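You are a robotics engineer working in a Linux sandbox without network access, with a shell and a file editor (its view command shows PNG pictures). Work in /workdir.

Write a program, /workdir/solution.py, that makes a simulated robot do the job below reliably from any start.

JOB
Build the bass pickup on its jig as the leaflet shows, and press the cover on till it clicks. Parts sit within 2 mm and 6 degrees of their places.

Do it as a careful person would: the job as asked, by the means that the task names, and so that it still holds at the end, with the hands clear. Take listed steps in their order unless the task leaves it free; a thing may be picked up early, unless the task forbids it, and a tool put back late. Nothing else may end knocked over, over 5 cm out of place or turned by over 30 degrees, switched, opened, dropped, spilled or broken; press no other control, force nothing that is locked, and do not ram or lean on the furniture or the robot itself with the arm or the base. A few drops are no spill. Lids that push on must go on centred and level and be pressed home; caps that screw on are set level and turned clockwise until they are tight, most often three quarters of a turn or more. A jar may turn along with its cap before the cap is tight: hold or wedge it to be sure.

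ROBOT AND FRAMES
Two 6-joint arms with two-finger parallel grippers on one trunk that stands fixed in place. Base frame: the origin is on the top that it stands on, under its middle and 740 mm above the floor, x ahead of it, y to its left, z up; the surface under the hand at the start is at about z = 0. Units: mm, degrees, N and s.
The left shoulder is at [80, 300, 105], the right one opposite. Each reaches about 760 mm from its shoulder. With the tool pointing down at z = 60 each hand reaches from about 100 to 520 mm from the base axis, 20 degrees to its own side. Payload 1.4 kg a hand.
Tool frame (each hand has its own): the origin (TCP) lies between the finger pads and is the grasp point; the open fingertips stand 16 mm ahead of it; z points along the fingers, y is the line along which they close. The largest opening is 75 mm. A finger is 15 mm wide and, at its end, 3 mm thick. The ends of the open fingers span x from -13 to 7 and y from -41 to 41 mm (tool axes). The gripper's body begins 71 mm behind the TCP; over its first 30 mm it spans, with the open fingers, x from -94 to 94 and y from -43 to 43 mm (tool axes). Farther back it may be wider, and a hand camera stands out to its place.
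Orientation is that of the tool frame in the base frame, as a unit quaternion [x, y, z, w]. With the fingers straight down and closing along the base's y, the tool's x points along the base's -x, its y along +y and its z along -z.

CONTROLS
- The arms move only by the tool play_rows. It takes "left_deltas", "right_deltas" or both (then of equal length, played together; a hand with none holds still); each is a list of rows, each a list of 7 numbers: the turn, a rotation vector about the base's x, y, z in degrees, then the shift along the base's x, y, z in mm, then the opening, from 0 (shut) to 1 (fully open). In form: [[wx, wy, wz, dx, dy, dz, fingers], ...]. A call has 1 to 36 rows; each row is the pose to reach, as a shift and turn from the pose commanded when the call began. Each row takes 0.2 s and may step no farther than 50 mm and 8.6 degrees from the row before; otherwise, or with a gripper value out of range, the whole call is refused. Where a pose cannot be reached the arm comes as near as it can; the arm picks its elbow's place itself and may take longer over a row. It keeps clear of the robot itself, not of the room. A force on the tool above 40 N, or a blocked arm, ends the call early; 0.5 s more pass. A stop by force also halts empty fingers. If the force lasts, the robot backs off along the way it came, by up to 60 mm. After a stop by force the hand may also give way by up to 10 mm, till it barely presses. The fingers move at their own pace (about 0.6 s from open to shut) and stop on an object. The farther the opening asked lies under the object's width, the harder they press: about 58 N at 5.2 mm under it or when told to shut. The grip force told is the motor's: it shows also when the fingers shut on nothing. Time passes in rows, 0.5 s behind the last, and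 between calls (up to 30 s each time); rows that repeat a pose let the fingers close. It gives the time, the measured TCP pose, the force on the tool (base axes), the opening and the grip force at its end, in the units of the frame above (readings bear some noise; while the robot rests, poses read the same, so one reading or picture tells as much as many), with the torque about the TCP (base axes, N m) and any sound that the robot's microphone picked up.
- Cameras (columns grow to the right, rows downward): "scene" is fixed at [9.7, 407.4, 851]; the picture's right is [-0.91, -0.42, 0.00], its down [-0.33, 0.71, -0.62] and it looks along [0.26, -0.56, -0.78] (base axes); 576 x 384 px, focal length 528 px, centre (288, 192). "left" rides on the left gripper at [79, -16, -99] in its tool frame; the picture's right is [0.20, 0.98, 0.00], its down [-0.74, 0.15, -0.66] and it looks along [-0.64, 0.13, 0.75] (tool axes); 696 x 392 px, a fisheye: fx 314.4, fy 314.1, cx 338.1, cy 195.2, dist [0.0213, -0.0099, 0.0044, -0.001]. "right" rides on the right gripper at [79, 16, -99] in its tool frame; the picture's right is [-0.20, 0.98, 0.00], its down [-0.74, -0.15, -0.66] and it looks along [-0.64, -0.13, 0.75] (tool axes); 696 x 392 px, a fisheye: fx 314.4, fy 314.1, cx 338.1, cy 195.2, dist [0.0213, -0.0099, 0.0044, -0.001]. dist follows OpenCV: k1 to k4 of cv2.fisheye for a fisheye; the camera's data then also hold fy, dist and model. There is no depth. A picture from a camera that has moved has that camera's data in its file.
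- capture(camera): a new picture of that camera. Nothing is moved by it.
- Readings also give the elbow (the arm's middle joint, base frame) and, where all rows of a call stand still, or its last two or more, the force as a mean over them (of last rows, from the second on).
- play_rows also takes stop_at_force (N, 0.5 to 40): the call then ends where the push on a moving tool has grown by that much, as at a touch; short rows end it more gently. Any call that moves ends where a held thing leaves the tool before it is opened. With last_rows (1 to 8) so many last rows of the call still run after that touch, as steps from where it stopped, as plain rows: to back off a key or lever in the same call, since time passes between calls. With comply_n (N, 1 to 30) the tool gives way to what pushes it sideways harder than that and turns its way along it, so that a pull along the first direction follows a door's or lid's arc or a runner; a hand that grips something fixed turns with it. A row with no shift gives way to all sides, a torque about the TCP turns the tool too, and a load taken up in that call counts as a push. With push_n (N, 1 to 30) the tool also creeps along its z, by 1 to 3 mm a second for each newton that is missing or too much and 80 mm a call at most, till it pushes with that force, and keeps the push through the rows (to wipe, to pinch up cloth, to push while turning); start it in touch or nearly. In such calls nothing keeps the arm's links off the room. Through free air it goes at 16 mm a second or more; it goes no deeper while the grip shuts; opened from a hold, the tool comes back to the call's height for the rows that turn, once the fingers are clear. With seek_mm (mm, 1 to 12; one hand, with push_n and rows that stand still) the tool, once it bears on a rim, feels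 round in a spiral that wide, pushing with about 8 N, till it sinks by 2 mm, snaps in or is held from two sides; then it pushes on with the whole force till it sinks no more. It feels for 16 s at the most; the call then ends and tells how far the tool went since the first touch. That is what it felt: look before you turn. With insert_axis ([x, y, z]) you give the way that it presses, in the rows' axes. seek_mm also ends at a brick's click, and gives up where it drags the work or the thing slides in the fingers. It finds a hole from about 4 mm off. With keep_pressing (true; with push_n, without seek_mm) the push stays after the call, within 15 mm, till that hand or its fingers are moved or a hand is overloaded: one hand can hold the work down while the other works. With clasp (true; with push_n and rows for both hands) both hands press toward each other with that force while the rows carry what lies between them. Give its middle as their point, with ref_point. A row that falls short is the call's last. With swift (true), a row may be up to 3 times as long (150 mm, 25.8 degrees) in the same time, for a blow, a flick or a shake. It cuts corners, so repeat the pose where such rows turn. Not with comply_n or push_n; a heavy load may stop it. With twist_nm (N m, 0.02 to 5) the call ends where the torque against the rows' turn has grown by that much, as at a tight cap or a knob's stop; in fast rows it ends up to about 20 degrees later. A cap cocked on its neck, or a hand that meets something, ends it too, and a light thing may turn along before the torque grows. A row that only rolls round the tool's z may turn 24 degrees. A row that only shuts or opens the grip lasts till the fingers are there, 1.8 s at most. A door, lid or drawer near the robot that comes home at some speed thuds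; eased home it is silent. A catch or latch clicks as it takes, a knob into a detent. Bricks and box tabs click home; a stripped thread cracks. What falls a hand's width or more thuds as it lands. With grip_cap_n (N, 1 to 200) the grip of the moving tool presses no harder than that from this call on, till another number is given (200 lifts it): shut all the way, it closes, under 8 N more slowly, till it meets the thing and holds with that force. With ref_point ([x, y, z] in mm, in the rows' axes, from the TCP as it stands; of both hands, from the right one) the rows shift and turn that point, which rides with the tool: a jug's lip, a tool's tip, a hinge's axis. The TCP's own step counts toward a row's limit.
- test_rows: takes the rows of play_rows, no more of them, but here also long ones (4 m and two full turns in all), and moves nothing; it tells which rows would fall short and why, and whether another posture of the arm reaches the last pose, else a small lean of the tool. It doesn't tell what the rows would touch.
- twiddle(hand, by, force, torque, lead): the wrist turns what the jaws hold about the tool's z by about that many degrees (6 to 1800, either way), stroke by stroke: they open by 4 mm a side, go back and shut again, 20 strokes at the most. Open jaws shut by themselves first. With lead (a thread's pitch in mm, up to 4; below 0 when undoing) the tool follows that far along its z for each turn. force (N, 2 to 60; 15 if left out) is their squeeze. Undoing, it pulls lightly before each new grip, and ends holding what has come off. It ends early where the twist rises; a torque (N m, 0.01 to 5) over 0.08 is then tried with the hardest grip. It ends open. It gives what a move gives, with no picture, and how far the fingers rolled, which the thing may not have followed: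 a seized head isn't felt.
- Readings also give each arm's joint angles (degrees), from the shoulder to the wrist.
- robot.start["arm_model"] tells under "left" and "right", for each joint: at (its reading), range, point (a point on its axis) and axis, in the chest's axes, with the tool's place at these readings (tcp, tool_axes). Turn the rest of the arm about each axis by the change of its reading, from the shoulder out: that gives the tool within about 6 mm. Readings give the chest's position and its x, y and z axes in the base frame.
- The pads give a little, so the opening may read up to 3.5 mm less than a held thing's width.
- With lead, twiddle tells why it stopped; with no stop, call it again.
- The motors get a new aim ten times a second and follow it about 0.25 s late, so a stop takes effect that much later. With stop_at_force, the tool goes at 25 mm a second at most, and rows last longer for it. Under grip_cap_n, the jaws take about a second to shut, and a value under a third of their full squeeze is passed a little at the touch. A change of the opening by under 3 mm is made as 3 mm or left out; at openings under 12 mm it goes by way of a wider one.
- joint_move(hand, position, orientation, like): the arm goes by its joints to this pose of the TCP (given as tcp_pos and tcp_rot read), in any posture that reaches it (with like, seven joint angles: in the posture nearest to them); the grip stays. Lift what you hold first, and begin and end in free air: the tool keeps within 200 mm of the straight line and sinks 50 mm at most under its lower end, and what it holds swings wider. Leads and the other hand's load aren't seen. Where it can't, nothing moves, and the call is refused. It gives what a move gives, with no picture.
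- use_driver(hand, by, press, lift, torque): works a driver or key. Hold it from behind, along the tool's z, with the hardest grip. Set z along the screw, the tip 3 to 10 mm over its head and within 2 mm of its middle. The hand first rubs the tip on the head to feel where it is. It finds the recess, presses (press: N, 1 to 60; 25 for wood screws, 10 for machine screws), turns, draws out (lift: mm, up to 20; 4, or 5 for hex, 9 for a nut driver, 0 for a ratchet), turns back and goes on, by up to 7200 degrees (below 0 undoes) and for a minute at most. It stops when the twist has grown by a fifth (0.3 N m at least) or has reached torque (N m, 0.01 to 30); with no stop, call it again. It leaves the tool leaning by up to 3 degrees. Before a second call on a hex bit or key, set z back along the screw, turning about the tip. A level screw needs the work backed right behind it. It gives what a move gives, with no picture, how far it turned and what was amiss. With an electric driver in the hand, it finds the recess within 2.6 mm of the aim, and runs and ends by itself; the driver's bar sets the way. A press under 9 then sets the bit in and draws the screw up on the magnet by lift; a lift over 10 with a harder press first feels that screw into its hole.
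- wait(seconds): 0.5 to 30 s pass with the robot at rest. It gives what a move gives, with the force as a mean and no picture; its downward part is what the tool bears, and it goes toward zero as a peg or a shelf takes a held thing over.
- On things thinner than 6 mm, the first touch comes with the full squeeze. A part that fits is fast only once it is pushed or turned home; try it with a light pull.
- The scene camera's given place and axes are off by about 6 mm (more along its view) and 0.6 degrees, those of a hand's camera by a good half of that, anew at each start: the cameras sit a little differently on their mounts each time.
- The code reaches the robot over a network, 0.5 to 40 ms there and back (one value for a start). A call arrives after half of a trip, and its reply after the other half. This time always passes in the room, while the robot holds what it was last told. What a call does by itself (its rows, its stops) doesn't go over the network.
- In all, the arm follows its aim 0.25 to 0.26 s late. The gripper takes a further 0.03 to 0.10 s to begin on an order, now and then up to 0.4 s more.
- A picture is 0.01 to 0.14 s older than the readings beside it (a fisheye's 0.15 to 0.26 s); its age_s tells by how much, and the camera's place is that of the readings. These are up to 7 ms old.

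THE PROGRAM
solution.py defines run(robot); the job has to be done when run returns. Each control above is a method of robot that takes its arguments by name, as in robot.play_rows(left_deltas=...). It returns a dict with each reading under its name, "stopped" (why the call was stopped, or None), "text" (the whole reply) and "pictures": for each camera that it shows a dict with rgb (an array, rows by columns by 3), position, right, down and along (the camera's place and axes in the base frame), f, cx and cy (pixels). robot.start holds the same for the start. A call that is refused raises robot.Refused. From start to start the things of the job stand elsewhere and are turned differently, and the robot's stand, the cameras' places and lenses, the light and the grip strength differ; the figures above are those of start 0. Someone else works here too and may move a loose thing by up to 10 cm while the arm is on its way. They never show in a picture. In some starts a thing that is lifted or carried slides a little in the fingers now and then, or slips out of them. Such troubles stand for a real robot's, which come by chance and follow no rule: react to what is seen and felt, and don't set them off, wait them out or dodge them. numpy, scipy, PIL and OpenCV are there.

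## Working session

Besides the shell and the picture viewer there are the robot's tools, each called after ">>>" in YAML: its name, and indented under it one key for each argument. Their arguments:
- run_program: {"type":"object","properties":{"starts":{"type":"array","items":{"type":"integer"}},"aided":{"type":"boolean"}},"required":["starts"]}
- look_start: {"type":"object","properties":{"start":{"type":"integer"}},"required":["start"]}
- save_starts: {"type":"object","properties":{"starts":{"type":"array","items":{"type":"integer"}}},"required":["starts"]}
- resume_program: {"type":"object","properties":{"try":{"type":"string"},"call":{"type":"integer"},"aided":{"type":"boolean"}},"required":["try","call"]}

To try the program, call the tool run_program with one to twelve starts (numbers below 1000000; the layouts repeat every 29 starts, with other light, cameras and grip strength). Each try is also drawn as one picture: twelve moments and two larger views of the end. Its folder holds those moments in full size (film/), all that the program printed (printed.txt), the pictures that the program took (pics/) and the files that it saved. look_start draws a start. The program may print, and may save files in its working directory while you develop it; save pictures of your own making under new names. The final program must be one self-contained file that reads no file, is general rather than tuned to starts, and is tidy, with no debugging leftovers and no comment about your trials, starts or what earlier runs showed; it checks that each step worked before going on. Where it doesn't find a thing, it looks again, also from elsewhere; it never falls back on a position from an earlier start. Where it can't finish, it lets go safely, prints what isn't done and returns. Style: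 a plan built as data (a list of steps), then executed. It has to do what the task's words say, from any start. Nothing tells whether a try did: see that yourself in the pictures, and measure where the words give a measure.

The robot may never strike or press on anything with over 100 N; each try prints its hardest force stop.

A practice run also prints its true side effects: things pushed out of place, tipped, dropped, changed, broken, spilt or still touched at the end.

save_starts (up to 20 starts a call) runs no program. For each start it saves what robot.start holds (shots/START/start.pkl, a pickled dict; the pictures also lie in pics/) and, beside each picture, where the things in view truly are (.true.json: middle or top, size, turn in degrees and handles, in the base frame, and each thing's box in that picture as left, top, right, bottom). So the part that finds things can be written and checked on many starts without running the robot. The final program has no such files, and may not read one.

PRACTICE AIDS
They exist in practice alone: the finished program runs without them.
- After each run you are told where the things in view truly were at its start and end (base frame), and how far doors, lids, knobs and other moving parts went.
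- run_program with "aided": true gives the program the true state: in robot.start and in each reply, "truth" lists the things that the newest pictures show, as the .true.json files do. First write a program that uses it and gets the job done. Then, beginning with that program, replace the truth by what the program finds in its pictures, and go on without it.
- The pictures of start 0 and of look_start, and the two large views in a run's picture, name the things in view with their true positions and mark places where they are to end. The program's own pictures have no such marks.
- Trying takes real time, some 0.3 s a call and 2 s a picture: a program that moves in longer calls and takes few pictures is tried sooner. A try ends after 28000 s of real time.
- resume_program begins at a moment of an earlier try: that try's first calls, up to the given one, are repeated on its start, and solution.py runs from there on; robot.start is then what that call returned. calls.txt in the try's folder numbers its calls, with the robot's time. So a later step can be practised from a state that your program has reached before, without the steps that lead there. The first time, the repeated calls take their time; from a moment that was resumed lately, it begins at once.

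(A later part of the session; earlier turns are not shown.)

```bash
            if gone or twice or thing.misses >= thing.hits:
                self.forget(thing)

    # ---- finding new things

    def patches(self, arm, view, colours):
        """The rays, in the base frame, of each patch of these colours that no known thing accounts for."""
        camera = arm.camera
        mask = cv2.morphologyEx(np.isin(view.colours, colours).astype(np.uint8), cv2.MORPH_OPEN,
                                np.ones((4, 4) if STEEL in colours else (1, 1), np.uint8))
        count, labels, stats, _ = cv2.connectedComponentsWithStats(mask)
        taken = [s for t in self.things if not t.holder and set(t.kind.colours) & set(colours) for s in t.solids[:2]]
        hand = moved(hand_solids(arm.width) + [s for t in self.things if t.holder is arm for s in t.solids], arm.tool)
        for label in range(1, count):
            u, v, w, h, area = stats[label]
            if area < 25:
                continue
            uv = np.argwhere(labels[v:v + h, u:u + w] == label)[::1 + area // 500, ::-1] + (u, v)
            rays = view.rays(uv) @ camera[:3, :3].T
            rays = rays[view.inside(uv) & (rays[:, 2] < -.25)]
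            ground = camera[:3, 3] - rays * camera[2, 3] / rays[:, 2:]
            free = ~hidden(ground, camera[:3, 3], hand, 2.5)
            if free.sum() >= 20 and hidden(ground[free], camera[:3, 3], taken, 2).mean() < .6:
                yield rays[free]

    def guesses(self, kind, rays, eye):
        """Poses in which a thing of this kind would make such a patch, each with its doubt in tilt and height."""
        def on_plane(z):
            return (eye + rays * (z - eye[2]) / rays[:, 2:])[:, :2]
        length, width, height = kind.shape.size
        mid = {COIL: height, BAR: 14, PLATE: 6, JIG: 7}.get(kind, height / 2)
        centre, sides, angle = cv2.minAreaRect(on_plane(mid).astype(np.float32))
        angle += 90 * (sides[1] > sides[0])
        slant = np.linalg.norm(centre - eye[:2]) / eye[2]
        smear = 12 + slant * (20 if kind in (PLATE, STAND) else height)
        if np.linalg.norm(np.r_[centre, 0] - eye) > (380 if kind is POLE else 480):
            return
        if kind is POLE:
            if 7 < max(sides) < 22 + smear and 4 < min(sides) < 26:
                angle += 180 * (apply(inv(flat(*centre, 0, angle)), eye)[0] < 0)
                for z in {self.floor(on_plane(level + mid).mean(0)) for level in (0, 9, 17)}:
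                    yield flat(*on_plane(z + mid).mean(0), z), .05, .1 + .4 * (z > 0)
                    yield flat(*on_plane(z + width / 2).mean(0), z, angle) @ LYING, .05, .1 + .4 * (z > 0)
        elif .75 * length < max(sides) < 1.1 * length + smear and .6 * width < min(sides) < 1.1 * width + smear:
            if kind is PLATE:
                yield flat(*centre, 4, angle), 7, 6
            elif kind is BAR:
                yield flat(*centre, 9, angle), 1.5, 6
            else:
                z = 0 if kind.fixed else max(self.floor(p) for p in cv2.boxPoints((centre, (length, width), angle)))
                for turn in (0, 90, 180, 270) if kind is STAND else (0,):
                    yield flat(*centre, z / 2, angle + turn), *((6, 6) if z else (.05, .1))

    def attempt(self, kind, T, lean, rise, arm, view):
        """Fits a guess. Gives the fit, the guess and the guess's covariance."""
        prior = Thing(kind, T).play((lean, lean, 30), (40, 40, rise))
        C = inv(arm.camera) @ T
        G = adjoint(inv(C)) @ (arm.mount_errors() + adjoint(inv(arm.mount)) @ arm.tool_errors())
        ray, off = unit(inv(C)[:3, 3]), 1.5 + kind.shape.size[0] / 35
        patch = block_diag(np.outer(T[2, :3], T[2, :3]) / ((25 if kind is POLE else 4) * DEG) ** 2,
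                           (np.eye(3) - np.outer(ray, ray)) / off ** 2)
        cov = self.known.of(G) + prior + FIT_ERROR
        fit = Fit(view, kind.shape, C, self.blockers(arm, C, kind.shape))
        fit.search(np.linalg.inv(np.linalg.inv(cov) + patch))
        fit.refine(C, cov, (4, 3, 2, 1.5, 1.5))
        return fit, T, prior

    def convincing(self, kind, fit):
        """The edges fit, the thing has its colour, and it has the mat or wood round it."""
        if fit.share < .7 or fit.exposed < .45 or len(fit.points) < 14 or fit.coloured(kind.colours, .5) < .5:
            return False
        uv, normals, _ = fit.image()
        outside = uv + 6 * normals
        round_it = fit.view.rays(outside) @ fit.C[:3, :3] * 900 + inv(fit.C)[:3, 3]
        outside = outside[~hidden(round_it, inv(fit.C)[:3, 3], kind.shape.solids, 1)]
        return np.isin(fit.view.colour_at(outside), (MAT, PINE, WALNUT)).sum() > .5 * len(outside)

    def discover(self, arm, view):
        """Adds the missing things that the picture shows."""
        for kind in KINDS:
            for rays in list(self.patches(arm, view, kind.colours)) if len(self.all(kind)) < kind.count else ():
                tries = [self.attempt(kind, *guess, arm, view) for guess in self.guesses(kind, rays, arm.camera[:3, 3])]
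                tries = [t for t in tries if self.convincing(kind, t[0])]
                if tries and not (kind.fixed and self.all(kind)):
                    self.admit(kind, *max(tries, key=lambda t: t[0].share), arm)

    def admit(self, kind, fit, guess, prior, arm):
        middle = Thing(kind, arm.camera @ fit.C).middle
        if any(not t.holder and gap(middle[None], t.solids[:1]) < 3 * (kind is POLE) for t in self.things):
            return
        thing = Thing(kind, guess)
        self.known.join(thing, prior)
        self.things.append(thing)
        C, G = self.relative(thing, arm)
        self.known.learn(G, self.known.of(G) + FIT_ERROR, twist_of(inv(C) @ fit.C), fit.information)
        thing.hits, thing.seen, thing.fit = 1, True, fit
E
cat > src/70_builder.py <<'E'


# ---------------------------------------------------------------- choosing how to hold and where to put

class Seat:
    """Where a part is to go: a place on a base thing, or on the mat. It may sit there in any of the twin poses."""

    def __init__(self, kind, base, place, twins=None):
        self.kind, self.base, self.place = kind, base, place
        self.entry, self.rest = (kind.entry, kind.rest) if base else (2, 0)
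        self.twins = twins or [flat(yaw=yaw) for yaw in range(0, 360, 20 if kind is POLE else 180)]

    def at(self, height=0., aside=(0, 0)):
        return (self.base.T if self.base else np.eye(4)) @ self.place @ flat(*aside, height)


@dataclass
class Grasp:
    hand: Hand
    grip: np.ndarray    # the tool's pose in the thing's frame
    opening: float


def pinch(x, tip, yaw, pitch, roll=0):
    """The tool's pose with the lowest corner of the fingertips at this height. Below zero they pitch off the camera."""
    lean = rot((roll * DEG, 0, 0)) @ rot((0, pitch * DEG, 0))
    return flat(x, 0, tip + 7 * abs(np.sin(pitch * DEG)), yaw) @ pose(lean) @ DOWN @ pose(p=-TIP)


class Planner:
    def __init__(self, bench, hands):
        self.bench, self.hands = bench, hands

    def nearest_hand(self, point):
        return min(self.hands, key=lambda hand: hand.distance(point))

    def grips(self, thing, hand):
        """Tool poses in the thing's frame that could hold it, each with a cost and as they are once it hangs square."""
        kind = thing.kind
        if thing.lying:
            for yaw, pitch in itertools.product((0, 180), (-40, 50, 0, -20)):
                yield abs(pitch) / 10, *[inv(LYING) @ pinch(0, .5, yaw, pitch)] * 2
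        elif kind is POLE:
            outward = hand.chain.bearing(thing.middle) - heading(thing.T)
            for turn, pitch in itertools.product(range(-100, 101, 20), (0, -10, -20, -30, -38, 15)):
                yield abs(pitch), *[pinch(0, kind.tip, outward + turn, pitch)] * 2
        else:
            shifts = (0,) if kind is BAR else (0, -12, 12, -24, 24)
            rolls = (0,) if kind is PLATE else (0, -7, 7, -13, 13)
            for yaw, pitch, x, roll in itertools.product((0, 180), (0, -10, -20, -30, 12), shifts, rolls):
                tip = kind.tip + thing.shape.size[1] / 2 * abs(np.sin(roll * DEG))
                yield abs(pitch) + abs(x) + 3 * abs(roll), pinch(x, tip, yaw, pitch, roll), pinch(x, tip, yaw, pitch)

    def twin(self, thing, hand, held, seat):
        """The twin pose in which the hand can set down a part that it holds at this pose, or None."""
        def tool(twin, height):
            return seat.at(height) @ twin @ inv(held)
        for twin in sorted(seat.twins, key=lambda twin: hand.twist(tool(twin, 0))):
            low = tool(twin, seat.rest)
            if low[2, 2] < -.55 and hand.twist(low) < 125 and hand.reaches(tool(twin, seat.entry + 6)):
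                if hand.reaches(low) and self.bench.clearance(low, thing.shape.size[1] + 6, thing) > 1:
                    return twin
        return None

    def grasp(self, thing, seat):
        """The handiest grasp with room for the fingers that also brings the thing to the seat, or None."""
        options = [(cost + hand.distance(thing.middle) / 40 + hand.twist(thing.T @ grip) / 15, hand, grip, square)
                   for hand in self.hands if max(hand.distance(thing.middle), hand.distance(seat.at()[:3, 3])) < 625
                   for cost, grip, square in self.grips(thing, hand) if hand.twist(thing.T @ grip) < 125]
        width, best, most = thing.shape.size[1], None, .5
        for _, hand, grip, square in sorted(options, key=lambda option: option[0]):
            tool = thing.T @ grip
            if not (hand.reaches(raised(tool, 12)) and hand.reaches(tool)):
                continue
            room, opening = max((min(self.bench.clearance(tool, w, thing), 3), w) for w in (width + 13, width + 7))
            if room > most and self.twin(thing, hand, inv(square), seat) is not None:
                best, most = Grasp(hand, grip, opening), room
                if room == 3:
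                    break
        return best

    def spots(self, thing, start):
        """Some free seats on the mat that suit both the hand that has to fetch the thing and the one that builds."""
        radius = max(thing.shape.size[0] / 2 + 18, 34)
        hands = [thing.holder or self.nearest_hand(start), self.nearest_hand(self.bench.all(JIG)[0].middle)]
        places = self.bench.ground.open_places(radius)
        for other in self.bench.things:
            if other is not thing and not other.holder:
                places = places[cdist(places[:, :2], other.points[::3, :2]).min(1) > radius]
        reach = cdist(places, [hand.chain.foot for hand in hands])
        cost = np.abs(reach - 300).max(1) + .2 * np.linalg.norm(places - start, axis=1)
        for _ in range(4):
            if np.isfinite(cost).any():
                place = places[cost.argmin()]
                cost[np.linalg.norm(places - place, axis=1) < 45] = np.inf
                yield flat(*place, np.mean([hand.chain.bearing(place) for hand in hands]))

    def resting_places(self, thing, start):
        """Seats on the mat for a thing that is now at the start; a pole piece stands there if it can."""
        spots = list(self.spots(thing, start))
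        if thing.kind is not POLE:
            return [Seat(thing.kind, None, spot) for spot in spots]
        standing = [flat(yaw=yaw) @ end for yaw in range(0, 360, 20) for end in (np.eye(4), UPENDED)]
        lying = [flat(yaw=yaw) @ LYING for yaw in (0, 180)]
        return [Seat(POLE, None, spot, twins) for twins in (standing, lying) for spot in spots]


# ---------------------------------------------------------------- doing the job

# Where to look from: the distance and outward bearing from the arm's foot, the fingers' pitch and the wrist's turn.
VIEWS = [(170, bearing, 20, 0) for bearing in (-10, -50, -90)] + \
        [(330, bearing, 0, 0) for bearing in (-75, -50, -25, 0, 25, 50)] + [(170, 70, 20, 0), (170, 30, 20, 0)]
MORE_VIEWS = [(250, bearing, 18, 0) for bearing in range(-90, 61, 30)] + \
             [(radius, bearing, 0, turn) for radius in (200, 400) for bearing in range(-60, 41, 33) for turn in (-75, 75)]
PARKED = (180, 30, 0, 0)
HIGH = 122    # the tool's height for passing over unknown things
ATTEMPTS = 8


class Builder:
    def __init__(self, robot):
        self.robot, self.known, self.hands = robot, Filter(), []
        for side in ("left", "right"):
            self.hands.append(Hand(robot, side, self.known, self.hands))
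        self.bench = Bench(self.known)
        self.planner = Planner(self.bench, self.hands)
        self.work = {}              # the jig and the parts built so far, by name
        self.clue = np.zeros(3)     # where something was last taken or lost

    # ---- looking

    def look(self, hand):
        view = View(self.robot.capture(camera=hand.side)["pictures"][hand.side])
        hand.mounts.append(inv(hand.read) @ view.given)
        if hand.calibrations < 2 and hand.width > OPEN - 5:
            hand.calibrations += self.bench.calibrate(hand, view)
        self.bench.review(hand, view)
        self.bench.discover(hand, view)
        if len(hand.mounts) > 2:
            self.bench.ground.note(view, hand.camera, [t for t in self.bench.things if t.hits > 1 and not t.holder])
        return view

    def viewpoint(self, hand, radius, bearing, pitch, turn):
        foot = hand.chain.foot
        return hand.within_reach(flat(*foot, bearing * np.sign(foot[1])) @ pinch(radius, HIGH - TIP[2], turn, pitch))

    def look_from(self, hand, T):
        hand.opening = OPEN
        hand.travel(T, HIGH)
        hand.parked = False
        self.look(hand)

    def park(self, but=None):
        for hand in self.hands:
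            if hand is not but and not hand.parked:
                hand.opening = OPEN
                hand.travel(self.viewpoint(hand, *PARKED), HIGH)
                hand.parked = True

    def search(self, kind):
        """The things of a kind that aren't built in yet. Looks round till it has one, first near the clue."""
        def found():
            return [t for t in self.bench.all(kind) if not t.built]

        def remoteness(option):
            return np.linalg.norm((apply(option[1], (-50, 0, 0)) - self.clue)[:2]) + 100 * option[0].parked
        views = [] if found() else [(hand, self.viewpoint(hand, *v)) for hand in self.hands for v in MORE_VIEWS + VIEWS]
        for hand, T in sorted(views, key=remoteness):
            self.park(but=hand)
            self.look_from(hand, T)
            if found():
                break
        if not found():
            raise Failure(f"no {kind.name} is to be seen")
        return found()

    def confirm(self, thing, hand):
        """Makes sure that the thing that the hand goes for is there."""
        view = self.look(hand)
        if thing in self.bench.things and not thing.seen:
            self.bench.forget(thing)
            self.bench.discover(hand, view)
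        if thing not in self.bench.things:
            raise Mishap(f"the {thing.kind.name} isn't where it was")

    # ---- moving parts

    def cruise(self, hand):
        """The height of the tool at which it and its load pass over the known things."""
        held = self.bench.held(hand)
        tallest = max(t.points[:, 2].max() for t in self.bench.things if not t.holder)
        return max(tallest, 30) + 22 + max(TIP[2], held.T[2, 3] if held else 0)

    def holds(self, thing, hand):
        return abs(hand.width + 1 - thing.shape.size[1]) < 3

    def take(self, thing, grasp):
        def tool(height=0.):
            return raised(thing.T @ grasp.grip, height)
        hand, self.clue = grasp.hand, thing.middle
        self.park(but=hand)
        above = thing.points[:, 2].max() - apply(tool(), TIP)[2] + 8
        hand.opening = min(grasp.opening + 25, OPEN)
        hand.travel(hand.within_reach(tool(above + 22)), HIGH if hand.parked else self.cruise(hand))
        hand.parked = False
        self.confirm(thing, hand)
        hand.opening = grasp.opening
        hand.settle(hand.within_reach(tool(above)), 1.5, 5, pace=10)
        hand.follow([hand.nudge(tool(1))], pace=8)
        hand.settle(tool(), .8, 4)
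        self.confirm(thing, hand)
        if hand.miss(tool()) > 1.5 and not hand.settle(tool(), 2.5, 3):
            raise Mishap(f"the fingers don't get round the {thing.kind.name}")
        if thing.kind is PLATE:
            hand.follow([raised(hand.aim, -3)])
        hand.grip(0, grip_cap_n=thing.kind.force)
        if not self.holds(thing, hand):
            hand.grip(grasp.opening)
            raise Mishap(f"the fingers have missed the {thing.kind.name}")
        self.bench.attach(thing, hand)
        hand.go(hand.within_reach(raised(hand.tool, 25)), pace=8)
        self.inspect(thing, hand)

    def inspect(self, thing, hand):
        """Makes sure that the thing is still in the fingers, and sees how it lies there."""
        if not self.holds(thing, hand):
            raise Mishap(f"the {thing.kind.name} has slipped out")
        self.look(hand)

    def lower(self, thing, seat, twin, aside, till):
        """Lowers the held thing in line with its seat, down to a height or till it bears. Gives the height reached."""
        hand = thing.holder
        free_lag = hand.lag
        for step in range(40):
            height = (inv(seat.at()) @ hand.tool @ thing.T @ inv(twin))[2, 3]
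            if height < till or hand.lag > free_lag + 8:
                break
            if height > seat.entry - 1:
                goal = seat.at(height, aside) @ twin @ inv(thing.T)
                astray = hand.miss(goal, thing.shape.size[0] / 2 + 15) > .6 + .03 * step
                down = 2.5 if height > seat.entry + 5 else .3 if astray and height < seat.entry + 2.5 else 1.5
                hand.follow([raised(hand.nudge(goal, .6), -down)], pace=2)
            else:
                hand.follow([raised(hand.aim, -3.5)], pace=1.5)
        return height

    def put(self, thing, seat):
        """Carries the held thing to the seat, lowers it in and lets go. Gives the twin pose that it took."""
        def tool(height, aside=(0, 0)):
            return seat.at(height, aside) @ twin @ inv(thing.T)
        hand = thing.holder
        twin = self.planner.twin(thing, hand, thing.T, seat)
        if twin is None:
            raise Mishap(f"the {thing.kind.name} can't be set down as it is held")
        hand.travel(hand.within_reach(tool(seat.entry + 16)), self.cruise(hand))
        self.inspect(thing, hand)
        for aside in np.array([(0, 0), (0, 0), (1, 0), (-1, 0), (0, 1), (0, -1)]):
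            hand.follow([hand.nudge(hand.within_reach(tool(seat.entry + 8, aside)))], pace=5)
            if seat.base:
                self.lower(thing, seat, twin, aside, seat.entry + 4)
                self.inspect(thing, hand)
            height = self.lower(thing, seat, twin, aside, seat.rest - 3)
            if seat.base and thing.kind is not POLE and (height > seat.rest + 1.5 or thing.kind is BAR):
                hand.wiggle(3.5)
                height = self.lower(thing, seat, twin, aside, seat.rest - 3)
            if height < seat.rest + 2.5 or not seat.base:
                break
            if thing.kind is POLE and abs(height - seat.entry) < 4:
                self.bench.touch(thing, seat.base, seat.entry - height)
            hand.go(hand.within_reach(tool(seat.entry + 13)), pace=5)
        else:
            raise Mishap(f"the {thing.kind.name} doesn't go in")
        hand.follow([raised(hand.aim, 6)])
        hand.grip(thing.shape.size[1] + 6)
        self.bench.detach(thing)
        self.clue = thing.middle
        hand.go(hand.within_reach(raised(hand.tool, thing.shape.size[2] - thing.kind.tip + 14)), pace=8)
        return twin

    def lay_down(self, thing, seat):
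        hand, twin = thing.holder, self.put(thing, seat)
        if thing.kind is POLE:
            self.bench.forget(thing)
        self.overlook(hand, seat.at() @ twin)

    def overlook(self, hand, T):
        """Looks at a place from above."""
        outward = hand.chain.bearing(T[:3, 3])
        hand.opening = OPEN
        hand.travel(hand.within_reach(flat(*T[:2, 3], 0, outward) @ pinch(-10, 75, 0, 0)), self.cruise(hand))
        self.look(hand)

    def set_aside(self, things):
        """Moves one of the things to a handy, free place."""
        for thing in things:
            for seat in self.planner.resting_places(thing, thing.middle):
                grasp = self.planner.grasp(thing, seat)
                if grasp:
                    self.take(thing, grasp)
                    return self.lay_down(thing, seat)
        self.bench.forget(things[0])
        raise Mishap(f"no hand gets at the {things[0].kind.name}")

    def recover(self):
        """Empties the hands after a mishap and has a look at the place."""
        for hand in self.hands:
            thing = self.bench.held(hand)
            if thing:
                self.clue = apply(hand.tool, thing.middle)
                if self.holds(thing, hand):
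                    seats = self.planner.resting_places(thing, self.clue)
                    seats = [s for s in seats if self.planner.twin(thing, hand, thing.T, s) is not None]
                    if not seats:
                        raise Failure(f"there is no place for the {thing.kind.name}")
                    self.lay_down(thing, seats[0])
                    continue
                self.bench.forget(thing)
            if not hand.parked:
                self.overlook(hand, pose(p=self.clue if hand.distance(self.clue) < 620 else hand.tool[:3, 3]))

    def press(self, hand, T, limit, until=None):
        """Presses down on a place with the shut fingertips, up to a force or until a sound is heard."""
        tool = hand.within_reach(raised(flat(*T[:3, 3], hand.chain.bearing(T[:3, 3])) @ pinch(0, 0, 0, 0), 8))
        hand.opening = 0
        hand.travel(hand.within_reach(raised(tool, 10)), self.cruise(hand))
        hand.settle(tool, 1.2)
        free = hand.force[2]
        for _ in range(30):
            level = raised(tool, hand.tool[2, 3] - tool[2, 3])
            hand.follow([raised(hand.nudge(level, .5), -5)], pace=2)
            if hand.force[2] - free > limit or np.linalg.norm(hand.force) > 36 or until and until():
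                break
        hand.go(hand.within_reach(raised(tool, 12)), pace=10)

    def seated(self, thing, seat, twin, hand):
        """Whether a part that was just let go sits in its seat."""
        for again in (False, True):
            if thing.kind is POLE:
                self.bench.tie(thing, seat.base, seat.place @ twin, spread(.3, (.2, .2, 2)))
            if again:
                self.overlook(hand, seat.at())
            view = self.look(hand)
            if thing.kind is POLE:
                thing.seen = self.bench.track(thing, hand, view)
            off = twist_of(inv(seat.at() @ twin) @ thing.T)
            high = off[5] > 1.5 + (seat.rest if thing.kind is COVER else 0)
            if thing.seen and not high and np.hypot(*off[3:5]) < 1.5 and np.linalg.norm(off[:3]) < 2.5 * DEG:
                return True
            if thing.seen and high and not again and thing.kind is POLE:
                self.press(hand, raised(thing.T, thing.shape.size[2]), 15)
        return False

    # ---- the steps: each gives True once it is done, and is called again till then

    def survey(self):
        for hand in self.hands:
            self.look(hand)
            for view in VIEWS:
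                T = self.viewpoint(hand, *view)
                if all(abs(T[1, 3] - jig.middle[1]) < 430 for jig in self.bench.all(JIG)):
                    self.look_from(hand, T)
            self.park()
        self.work["jig"] = self.search(JIG)[0]
        return True

    def clear_jig(self):
        jig = self.work["jig"]
        on_jig = [t for t in self.bench.things if t.loose and gap(t.points * (1, 1, 0), jig.solids[:1]) < 1]
        if all(t.kind is PLATE for t in on_jig):
            return True
        self.set_aside(sorted(on_jig, key=lambda t: t.kind is PLATE))

    def fit(self, name, kind, base, place):
        seat = Seat(kind, self.work[base], place)
        things = sorted(self.search(kind), key=lambda t: (t.hits < 2, np.linalg.norm(t.middle - seat.at()[:3, 3])))
        for thing in things:
            grasp = not thing.lying and self.planner.grasp(thing, seat)
            if grasp:
                self.take(thing, grasp)
                twin = self.put(thing, seat)
                thing.built = True
                thing.built = self.seated(thing, seat, twin, grasp.hand)
                if not thing.built:
                    raise Mishap(f"the {name} doesn't sit right")
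                self.work[name] = thing
                return True
        self.set_aside(things)

    def snap(self, name):
        def heard():
            return any("snap" in sound or "click" in sound for sound in hand.sounds)
        cover = self.work[name]
        hand = self.planner.nearest_hand(cover.middle)
        self.park(but=hand)
        hand.travel(hand.within_reach(raised(hand.tool, 1)), HIGH if hand.parked else 0)
        hand.parked = False
        self.press(hand, raised(cover.T, cover.shape.size[2]), 40, heard)
        if not heard():
            raise Mishap("the cover doesn't click")
        return True

    def retire(self):
        self.park()
        return True

    def carry_out(self, action, arguments):
        troubled = False
        for _ in range(ATTEMPTS):
            try:
                if troubled:
                    self.recover()
                troubled = False
                if getattr(self, action)(*arguments):
                    return
            except Mishap as mishap:
                troubled = True
                print(f"Trying again: {mishap}.")
        raise Failure("it didn't work in several attempts")

    def let_go(self):
        """Sets down what is held, as well as it can be done, and takes the hands away."""
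        for action in (self.recover, self.park):
            with contextlib.suppress(Mishap, Failure):
                action()


def make_plan():
    """The steps of the leaflet: what each is for, the Builder's method and its arguments."""
    coils = {"first coil": 15, "second coil": -15}
    poles = itertools.product(coils, (-28.5, -9.5, 9.5, 28.5))
    return [
        ("find the jig and the parts", "survey", ()),
        ("clear the jig", "clear_jig", ()),
        ("set the base plate on the jig's pins", "fit", ("base plate", PLATE, "jig", flat(z=20.2))),
        ("lay the bar between the studs", "fit", ("bar", BAR, "base plate", flat(z=2.3))),
        *((f"set the {name} on its posts", "fit", (name, COIL, "base plate", flat(0, y, 9.1)))
          for name, y in coils.items()),
        *((f"put in pole piece {n}", "fit", (f"pole piece {n}", POLE, coil, flat(x, 0, -6.4)))
          for n, (coil, x) in enumerate(poles, 1)),
        ("set the cover on", "fit", ("cover", COVER, "base plate", flat(z=2.3))),
        ("press the cover till it clicks", "snap", ("cover",)),
        ("take the hands clear", "retire", ()),
    ]


def run(robot):
    builder, plan = Builder(robot), make_plan()
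    for index, (_, action, arguments) in enumerate(plan):
        try:
            builder.carry_out(action, arguments)
        except Failure as failure:
            builder.let_go()
            print(f"Stopped, as {failure}. Not done: {'; '.join(step[0] for step in plan[index:])}.")
            return
    print("The pickup is built and its cover has clicked.")
E
python3 - <<'E'
import sys; sys.path.insert(0,'dev')
from sub import sub
sub('10','import itertools\n','import contextlib\nimport itertools\n')
sub('10','from scipy.spatial.transform','from scipy.spatial.distance import cdist\nfrom scipy.spatial.transform')
sub('20','s.block(lx, ly, r, 0, h, (24, 12, 3), LIGHT, DARK, DARK)','s.block(lx, ly, r, 0, h, (24, 12, 3), ANY, DARK, DARK)')
sub('20','FINGER_SECTIONS = (','OPEN = 75.\nTIP = 16 * UP    # of the fingers, in the tool frame\nFINGER_SECTIONS = (')
sub('30','''    def coloured(self, colours):
        """The share of the plain surface in sight that has one of these colours; one half if none is in sight."""''','''    def coloured(self, colours, unseen):
        """The share of the plain surface in sight that has one of these colours."""''')
sub('30','            return .5\n','            return unseen\n')
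sub('60','''OPEN = 75.
TIP = 16 * UP    # of the fingers, in the tool frame
''','''class Mishap(Exception):
    """Something went wrong that another attempt may put right."""


class Failure(Exception):
    """The job can't go on."""
''')
sub('60','self.aim, self.opening, self.calibrations = self.read, OPEN, 0\n','''self.aim, self.opening = self.read, OPEN
        self.calibrations, self.parked, self.sounds = 0, True, []

    @property
    def lag(self):
        """How far the tool is over its aim."""
        return (self.read - self.aim)[2, 3]
''')
sub('60','"""Plays a row for each aim. Gives False if the robot stopped early."""','"""Plays a row for each aim."""')
sub('60','''            self.reply = self.robot.play_rows(**{self.side + "_deltas": rows}, **options)
            for hand in self.hands:
                hand.note(self.reply)
            self.aim, aims = aims[len(rows) - 1], aims[len(rows):]
            if self.reply["stopped"] or "push_n" in options:
                self.aim = self.read
                return not self.reply["stopped"]
        return True
''','''            try:
                reply = self.robot.play_rows(**{self.side + "_deltas": rows}, **options)
            except self.robot.Refused as refusal:
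                raise Mishap(f"a move was refused ({refusal})") from refusal
            for hand in self.hands:
                hand.note(reply)
            self.aim, aims = aims[len(rows) - 1], aims[len(rows):]
            if reply.get("heard"):
                self.sounds.append(str(reply["heard"]))
            if reply["stopped"]:
                self.aim = self.read
                raise Mishap(f"the {self.side} arm stopped ({reply['stopped']})")
''')
sub('60','return self.play(rows[1:] + rows[-1:], **options)','self.play(rows[1:] + rows[-1:], **options)')
sub('60','return self.follow([self.reading_for(T)[0] for T in poses], **options)','self.follow([self.reading_for(T)[0] for T in poses], **options)')
sub('60','''    def nudge(self, goal, gain=1.):
        """The aim, shifted and turned by what the reading lacks to the goal."""
''','''    def wiggle(self, radius):
        angles = np.linspace(0, 4 * np.pi, 17)
        self.play([flat(*radius * np.sin(a / 4) ** .5 * np.array([np.cos(a), np.sin(a)])) @ self.aim for a in angles])

    def nudge(self, T, gain=1.):
        """The aim, shifted and turned by what the tool lacks to the pose T."""
        goal = self.reading_for(T, self.q)[0]
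''')
sub('60','''    def settle(self, T, tolerance=1., tries=6):
        for _ in range(tries):
            if self.miss(T) < tolerance:
                return True
            self.follow([self.nudge(self.reading_for(T, self.q)[0], .8)])
''','''    def settle(self, T, tolerance=1., tries=6, **options):
        for _ in range(tries):
            if self.miss(T) < tolerance:
                return True
            self.follow([self.nudge(T, .85)], **options)
''')
sub('60','''    def reaches(self, T):''','''    def distance(self, point):
        return np.linalg.norm((point - self.chain.foot)[:2])

    def twist(self, T):
        """How far the wrist is turned from straight at T, in degrees."""
        return abs((heading(T @ DOWN) - self.chain.bearing(T[:3, 3]) + 180) % 360 - 180)

    def reaches(self, T):''')
sub('60','return self.go(A, *self.route(A, B), T, pace=32)','self.go(A, *self.route(A, B), T, pace=32)')
E
cat > dev/hook.py <<'E'
# development wrapper: logs, drawn views and checkpoints round the real program
import sys,pickle,os,time,re,traceback
from viz import *
import lib
class Rec:
    def __init__(s,r): s.r=r; s.start=r.start; s.Refused=r.Refused; s.log=[]; s.last={}
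    def __getattr__(s,n):
        def f(**kw):
            r=s.last=getattr(s.r,n)(**kw); s.log.append((n,kw,{k:v for k,v in r.items() if k not in('pictures','truth')}))
            if r.get('heard') or r.get('stopped'): note('  HEARD',r.get('heard'),'STOP',r.get('stopped'),[round(np.linalg.norm(r[h+'_ft_force']),1) for h in('left','right')])
            return r
        return f
LOG=None; CUR=None
def note(*a):
    global LOG
    LOG=LOG or open('dev.txt','w'); print(CUR.n if CUR else 0,*a,file=LOG,flush=True)
def err(A,B):
    t=twist_of(inv(A)@B); return np.r_[t[3:],t[:3]/DEG].round(1)
class P(pickle.Pickler):
    def persistent_id(s,o): return ('kind',o.name) if isinstance(o,Kind) else ('shape',next((k.name for k in KINDS if k.shape is o),None)) if isinstance(o,Shape) else ('robot',0) if isinstance(o,Rec) else ('none',0) if isinstance(o,Fit) else None
class U(pickle.Unpickler):
    def persistent_load(s,p):
        k=next((k for k in KINDS if k.name==p[1]),None); return {'kind':k,'shape':k and k.shape,'robot':s.robot,'none':None}[p[0]]
def load(path,robot=None):
    u=U(open(path,'rb')); u.robot=robot; return u.load()
class X(Builder):
    base=0; step=0; truth=None
    def save(s,name):
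        d={k:v for k,v in s.__dict__.items() if k not in('shots',)}; d['base']=s.n; P(open(name+'.pkl','wb')).dump(d)
    @property
    def n(s): return s.base+len(s.robot.log)
    def look(s,h):
        t0=time.process_time(); before=set(s.bench.things); import io; b=io.BytesIO(); P(b).dump({k:v for k,v in s.__dict__.items() if k!='shots'})
        v=super().look(h); r=s.robot.last; s.truth=r.get('truth'); p=r['pictures'][h.side]
        fits=[t for t in s.bench.things if t.fit is not None and t.fit.view is v]
        cv2.imwrite(f'v{s.n:03d}.jpg',draw(p['rgb'],[t.fit for t in fits],2,text=f'{s.n}')[...,::-1],[1,88])
        import gzip; pickle.dump(dict(n=s.n,pic=p,side=h.side,truth=s.truth,state=b.getvalue()),gzip.open(f's{s.n:03d}.pkl','wb',1))
        one=lambda t:f"{t.kind.name[:4]}@{t.middle[0]:.0f},{t.middle[1]:.0f},{t.middle[2]:.0f}"+(f"t{tilt(t.T):.0f}" if tilt(t.T)>2 else '')
        note(f'  look {h.side[0]} {time.process_time()-t0:.1f}s',' '.join(f"{'*' if t.holder else ''}{t.kind.name[:2]}{t.fit.share*100:.0f}{'' if t.seen else '!' if t.seen is False else '?'}" for t in fits),*['+'+one(t) for t in s.bench.things if t not in before],*['-'+one(t) for t in before if t not in s.bench.things])
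        return v
    def true(s,kind,near):
        L=[t for t in s.truth or [] if kind.name[-4:] in t['name'] and 'leaf' not in t['name'] and 'bridge' not in t['name']]
        return [(t['centre'],t['yaw'],t['tilt']) for t in sorted(L,key=lambda t:np.linalg.norm(t['centre']-near))[:1]]
    def take(s,t,g):
        note(f'TAKE {t.kind.name} {t.middle.round()} t{tilt(t.T):.0f} {g.hand.side} r{g.hand.distance(t.middle):.0f} grip',g.grip[:3,3].round(),(rotvec(g.grip@DOWN)/DEG).round(),g.opening)
        super().take(t,g); note('  held w',g.hand.width,err(inv(g.grip),t.T))
    def lower(s,t,seat,twin,aside,till):
        h=t.holder; tr=[]; f=h.follow
        def follow(*a,**k): f(*a,**k); tr.append(np.r_[(inv(seat.at())@h.tool@t.T@inv(twin))[:3,3],h.lag])
        h.follow=follow
        try: z=super().lower(t,seat,twin,aside,till)
        finally: del h.follow
        note('  lower',aside,' '.join('%.1f,%.1f,%.1f/%.0f'%tuple(x) for x in tr),'F',h.force[2]); return z
    def put(s,t,seat):
        note('PUT',t.kind.name,'on',seat.base.kind.name if seat.base else seat.at()[:2,3]); return super().put(t,seat)
    def seated(s,t,seat,twin,h):
        ok=super().seated(t,seat,twin,h); note('  SEATED' if ok else '  NOT SEATED',t.seen,t.fit and round(t.fit.share,2),err(seat.at()@twin,t.T),s.true(t.kind,t.middle)); return ok
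    def recover(s): note('RECOVER'); super().recover()
    def carry_out(s,action,args):
        s.save(f'c{s.n}'); note('STEP',s.step,action,args[:1],f't{s.robot.log[-1][2].get("time") if s.robot.log else 0}'); super().carry_out(action,args); s.step+=1
        if action=='survey': note(describe(s.bench))
def dev_run(robot,ck=None,stop=99):
    global CUR
    robot=Rec(robot); x=X(robot) if not ck else X.__new__(X)
    if ck: x.__dict__.update(load(ck,robot))
    CUR=x; plan=make_plan()[x.step:stop]; t0=time.time()
    def pr(*a): note('PRINT',*a); print(x.n,*[str(v)[:110] for v in a])
    lib.print=pr; lib.Builder=lambda r:x; lib.make_plan=lambda:plan
    try: lib.run(robot)
    finally: pickle.dump(robot.log,open('log.pkl','wb')); note('END',round(time.time()-t0),'s real')
E
cat > build.sh <<'E'
#!/bin/bash
# build.sh final | build.sh [checkpoint|-] [stop]: joins the sources; the development build runs them through dev/hook.py
cd /workdir; cat src/[0-9]*.py > dev/lib.py
if [ "$1" = final ]; then cp dev/lib.py solution.py; else
ck=None; [ -n "$1" ] && [ "$1" != - ] && ck="'/workdir/runs/$1.pkl'"
printf "import sys; sys.path.insert(0,'/workdir/dev')\nfrom hook import dev_run\ndef run(robot): dev_run(robot,$ck,${2:-99})\n" > solution.py; fi
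python3 -c "import sys; sys.path.insert(0,'dev'); import hook"
E
python3 - <<'E'
import sys; sys.path.insert(0,'dev')
from sub import sub
sub('dev/sh.py',"next(s for s in pickle.load(open(d+'/shots.pkl','rb')) if s['n']==int(n[1:]))","pickle.load(gzip.open(f'{d}/s{int(n[1:]):03d}.pkl'))")
sub('dev/sh.py',"import pickle,","import gzip,pickle,")
sub('dev/sh.py',"v{int(n):03d}.png","v{int(n):03d}.jpg")
E
./build.sh; df -h /workdir | tail -1; du -sh runs; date
```

```text
/dev/vda        252G  2.2G   79G   3% /
619M	runs
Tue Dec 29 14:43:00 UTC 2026
```

>>> run_program:
  starts: [3]
  aided: true

```text
start 3: the program ran to its end; ended at 651 s after 506 calls; force stops 1, the hardest at 44 N; side effects: none; picture: runs/013_start3/film.png
truly, at the start (base frame, mm): brass base plate middle [215.0, 24.0, 9.0], turned 99.0 degrees; alnico bar middle [358.0, 235.0, 18.0], turned -90.0 degrees; wound coil middle [164.0, -171.0, 6.0], turned 55.0 degrees; wound coil middle [382.0, -147.0, 6.0], turned 113.0 degrees; pole piece middle [428.0, -49.0, 11.0], turned -61.0 degrees; pole piece middle [469.0, -196.0, 11.0], turned -49.0 degrees; pole piece middle [230.0, 141.0, 11.0], turned 121.0 degrees; pole piece middle [360.0, 155.0, 11.0], turned 42.0 degrees; pole piece middle [514.0, -95.0, 11.0], turned 54.0 degrees; pole piece middle [401.0, 22.0, 11.0], turned -26.0 degrees; pole piece middle [107.0, -17.0, 11.0], turned 74.0 degrees; pole piece middle [440.0, -109.0, 11.0], turned -63.0 degrees; pickup cover middle [459.0, 111.0, 11.0], turned 70.0 degrees; knurled post nut middle [398.0, -285.0, 5.0], turned 90.0 degrees; knurled post nut middle [458.0, -285.0, 5.0], turned 90.0 degrees; bridge bar middle [438.0, -345.0, 5.0], turned -90.0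 degrees
truly, at the end (base frame, mm): brass base plate middle [328.0, 50.0, 29.0], turned 90.0 degrees; alnico bar middle [328.0, 50.0, 26.0], turned -90.0 degrees; wound coil middle [343.0, 50.0, 35.0], turned 90.0 degrees; wound coil middle [313.0, 50.0, 35.0], turned 90.0 degrees; pole piece middle [344.0, 40.0, 34.0], turned 38.0 degrees; pole piece middle [314.0, 60.0, 34.0], turned 125.0 degrees; pole piece middle [314.0, 41.0, 34.0], turned 34.0 degrees; pole piece middle [500.0, -101.0, 5.0], turned 111.0 degrees; pole piece middle [313.0, 22.0, 34.0], turned -48.0 degrees; pole piece middle [343.0, 59.0, 34.0], turned -48.0 degrees; pickup cover middle [459.0, 111.0, 11.0], turned 70.0 degrees; brass saddle middle [258.0, -345.0, 8.0], turned -84.0 degrees; brass saddle middle [318.0, -345.0, 8.0], turned -94.0 degrees; brass saddle middle [258.0, -285.0, 8.0], turned -99.0 degrees; brass saddle middle [318.0, -285.0, 8.0], turned -79.0 degrees; knurled post nut middle [398.0, -285.0, 5.0], turned 90.0 degrees
349 Trying again: the pole piece isn't where it was.
353 Trying again: the pole piece isn't where it was.
368 Trying again: the pole piece isn't where it was.
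408 Trying again: no hand gets at the pole piece.
457 Trying again: no hand gets at the pole piece.
462 Trying again: the pole piece isn't where it was.
475 Trying again: the right arm stopped (stopped in row 2 (right hand): the force on the tool passed its limit at 
479 Trying again: the pole piece isn't where it was.
487 Trying again: the pole piece isn't where it was.
489 Trying again: no hand gets at the pole piece.
493 Trying again: the pole piece isn't where it was.
503 Trying again: the pole piece isn't where it was.
506 Stopped, as it didn't work in several attempts. Not done: put in pole piece 8; set the cover on; press the cov
```

```bash
cd /workdir; grep -v "^[0-9]*   look" runs/013_start3/dev.txt | cut -c1-250 | head -75
```

```text
0 STEP 0 survey () t0
38 jig 334,52,9.6 y90 t0 h13; stand 317,237,2.4 y0 t0 h10; rack 290,-138,7.9 y90 t0 h7; base  221,26,1.1 y99 t0 h8; cover 466,113,10.7 y70 t0 h10; coil 171,-170,6.0 y55 t0 h5; coil 389,-146,6.0 y113 t0 h8; bar 364,237,18.2 y90 t0 h10; pole  367,157,1
38 STEP 1 clear_jig () t54.0
38 STEP 2 fit ('base plate',) t54.0
38 TAKE base plate [221.  26.   1.] t0 left r318 grip [ 0.  0. 16.] [  0.   0. 180.] 68.5
52   held w 54.4 [ 0.8 -0.3  0.4  0.2  0.2 -0.2]
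52 PUT base plate on jig
57   lower [0 0] -0.0,-1.1,13.5/1 2.0,-1.9,8.7/-1 F -1.5
68   lower [0 0] 1.6,-1.0,8.6/-1 1.5,-0.9,8.6/-1 0.9,-0.5,8.3/-1 0.1,-0.1,8.0/-1 0.5,0.4,6.5/-1 -0.2,-0.2,5.9/-1 -0.5,0.0,3.2/-1 -0.6,0.3,0.9/1 -0.7,0.2,0.7/4 -0.7,0.3,0.6/7 F 4.6
72   SEATED True 0.78 [-0.3 -0.3  0.2 -0.1  0.1 -0.1] [([328.0, 50.0, 29.0], 90.0, 0)]
72 STEP 3 fit ('bar',) tNone
72 TAKE bar [364. 237.  18.] t0 left r310 grip [ 0.  0. 18.] [  0.   0. 180.] 31.7
85   held w 18.2 [ 0.6 -0.5  0.4  0.   0.3 -0.4]
85 PUT bar on base plate
89   lower [0 0] 0.2,0.4,7.0/-0 F 0.1
99   lower [0 0] -0.2,-0.8,6.2/0 0.9,0.3,3.7/-1 0.2,0.9,3.6/-0 0.2,0.9,2.8/-1 -1.0,-0.5,2.0/-1 -0.3,0.2,0.2/0 -0.4,0.1,-0.1/4 -0.5,0.1,-0.2/7 -0.6,-0.0,-0.5/10 F 6.3
103   lower [0 0] -0.6,-0.2,-0.8/13 -0.6,-0.1,-0.9/17 -0.7,-0.3,-1.0/20 F 11.0
107   SEATED True 0.92 [-0.7  0.  -0.6 -0.   0.3 -0.1] [([328.0, 50.0, 26.0], -90.0, 0)]
107 STEP 4 fit ('first coil',) tNone
107 TAKE coil [ 388. -146.    6.] t0 right r363 grip [ 0.  0. 18.] [0. 0. 0.] 32.0
118   held w 18.6 [-0.1  0.9  1.6  0.1 -0.2 -0.2]
118 PUT coil on base plate
121   lower [0 0]  F 1.3
132   lower [0 0] -1.0,0.9,10.0/-5 0.2,0.3,9.9/-5 -0.3,0.3,8.4/-5 0.2,0.5,8.1/-4 -0.2,0.6,6.4/-4 0.3,0.2,3.9/-3 0.4,0.1,2.3/-1 0.1,0.1,-0.2/0 0.2,0.1,-0.4/4 0.2,0.2,-0.6/7 F 4.4
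136   SEATED True 0.87 [ 0.5 -0.3 -0.4 -0.6 -0.6  0. ] [([313.0, 50.0, 35.0], 90.0, 0)]
136 STEP 5 fit ('second coil',) tNone
136 TAKE coil [ 171. -170.    6.] t0 right r170 grip [ 0.  0. 18.] [0. 0. 0.] 32.0
146   held w 18.6 [ 1.1  1.   0.  -0.   0.1  0. ]
146 PUT coil on base plate
152   lower [0 0] -0.9,1.3,13.6/-1 -0.5,0.7,13.0/-0 0.1,0.3,12.7/1 F -0.3
161   lower [0 0] -0.6,0.3,8.5/-2 -1.0,0.4,6.1/-4 -0.4,0.3,2.5/-4 -0.5,0.1,0.6/-2 -0.6,0.2,0.2/1 -0.5,0.1,0.0/4 -0.5,0.0,-0.2/8 -0.5,0.1,-0.4/11 F 5.0
165   SEATED True 1.0 [-0.2 -0.1  0.1 -0.5  0.1 -0. ] [([343.0, 50.0, 35.0], 90.0, 0)]
165 STEP 6 fit ('pole piece 1',) tNone
165 TAKE pole piece [407.  24.  11.] t0 left r444 grip [ 0.  0. 30.] [  0.   0. -30.] 22.5
181   held w 8.3 [-0.2  0.3  0.5  1.3  1.7  3.1]
181 PUT pole piece on coil
188   lower [0 0] -0.0,0.5,28.1/1 -0.4,0.4,25.6/1 -0.6,0.2,24.8/3 -0.6,1.0,20.6/1 F 0.4
200   lower [0 0] -0.5,1.0,19.4/1 -0.4,0.7,17.9/-1 -0.5,0.5,17.6/-1 -0.2,0.7,16.6/-1 0.3,0.3,13.3/-1 0.3,0.3,9.6/-1 0.3,0.1,7.4/0 0.4,0.1,5.7/2 0.4,0.1,5.6/5 0.5,0.0,5.4/9 0.4,0.2,5.3/12 F 8.0
204   SEATED True 0.66 [ 0.   0.1  1.1 -0.1  0.  -0. ] [([314.0, 21.0, 34.0], -48.0, 0)]
204 STEP 7 fit ('pole piece 2',) tNone
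204 TAKE pole piece [366. 157.  11.] t0 left r338 grip [ 0.  0. 30.] [0. 0. 2.] 22.5
217   held w 8.3 [-0.5  0.2  2.3  0.2 -4.7 -0.5]
217 PUT pole piece on coil
223   lower [0 0] -0.2,-0.2,25.2/1 0.0,0.7,22.5/1 0.1,0.5,19.1/-1 F -0.5
233   lower [0 0] 0.6,0.3,19.2/-1 -0.0,-0.1,18.4/-1 0.3,0.6,17.1/-1 -0.4,0.2,15.5/1 -0.3,0.3,12.5/1 -0.1,0.4,9.3/2 -0.2,0.3,7.7/3 -0.6,0.2,7.0/6 -0.6,0.2,6.9/10 F 7.2
240   SEATED True 0.76 [-0.   0.1  0.3 -0.1 -0.  -0. ] [([314.0, 41.0, 34.0], 34.0, 0)]
240 STEP 8 fit ('pole piece 3',) tNone
240 TAKE pole piece [236. 143.  11.] t0 left r236 grip [ 0.  0. 30.] [  0.   0. -51.] 22.5
250   held w 8.3 [ 0.2 -0.3  0.8 -0.1 -0.1 -1.9]
250 PUT pole piece on coil
255   lower [0 0] -1.1,-0.1,23.5/2 -0.6,0.3,21.4/2 F 0.0
265   lower [0 0] 0.1,0.4,18.5/1 -0.1,-0.1,17.4/1 -0.2,0.3,16.5/2 -0.3,0.2,13.1/2 -0.3,0.3,10.2/2 -0.5,0.0,6.2/2 -0.4,-0.0,5.5/5 -0.3,-0.1,5.3/8 -0.5,-0.1,5.1/11 F 7.8
269   SEATED True 0.61 [-0.1 -0.   0.5  0.  -0.1 -0. ] [([314.0, 60.0, 34.0], 125.0, 0)]
269 STEP 9 fit ('pole piece 4',) tNone
269 TAKE pole piece [434. -48.  11.] t0 right r451 grip [ 0.  0. 30.] [ 0.  0. 59.] 22.5
283   held w 8.3 [-0.5  0.8  0.7 -0.  -0.2 -2.9]
283 PUT pole piece on coil
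290   lower [0 0] 1.2,-0.7,30.0/2 -1.6,1.3,23.6/-2 -0.3,0.4,22.9/-0 0.0,0.2,18.0/-4 F 2.6
298   lower [0 0] -1.1,0.6,17.3/-4 -0.0,-0.1,17.7/-3 0.2,-0.3,17.0/-3 0.0,-0.2,12.4/-3 -0.1,-0.1,8.7/-4 0.0,-0.1,5.3/-3 0.2,-0.2,4.8/-0 F 0.6
302   SEATED True 0.68 [-0.  -0.   0.5  0.  -0.   0. ] [([313.0, 79.0, 34.0], -100.0, 0)]
302 STEP 10 fit ('pole piece 5',) tNone
302 TAKE pole piece [ 446. -107.   11.] t0 right r432 grip [ 0.  0. 30.] [ 0.  0. 36.] 22.5
318   held w 8.3 [-0.6  0.   0.5 -0.  -0.2  0.5]
318 PUT pole piece on coil
323   lower [0 0] 0.4,0.7,24.1/-1 -0.1,1.0,20.1/-3 F 0.6
332   lower [0 0] -0.7,0.0,19.6/-2 1.0,-1.2,21.3/-0 -0.2,0.7,17.4/-3 -0.2,0.4,15.1/-4 -0.3,0.4,12.0/-3 0.0,0.5,8.5/-3 -0.4,0.7,5.1/-3 -0.3,0.6,4.9/0 F 2.2
336   SEATED True 0.87 [-0.   0.1  0.9 -0.1 -0.   0. ] [([344.0, 22.0, 34.0], -44.0, 0)]
336 STEP 11 fit ('pole piece 6',) tNone
336 TAKE pole piece [521. -94.  11.] t0 right r505 grip [ 0.  0. 30.] [  0.   0. 125.] 22.5
349 PRINT Trying again: the pole piece isn't where it was.
349 RECOVER
351 TAKE pole piece [113. -17.  11.] t1 right r288 grip [ 0.  0. 30.] [ 0.  0. 42.] 22.5
353 PRINT Trying again: the pole piece isn't where it was.
353 RECOVER
355 TAKE pole piece [507. -99.  11.] t0 right r490 grip [ 0.  0. 30.] [  0.   0. -60.] 22.5
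```

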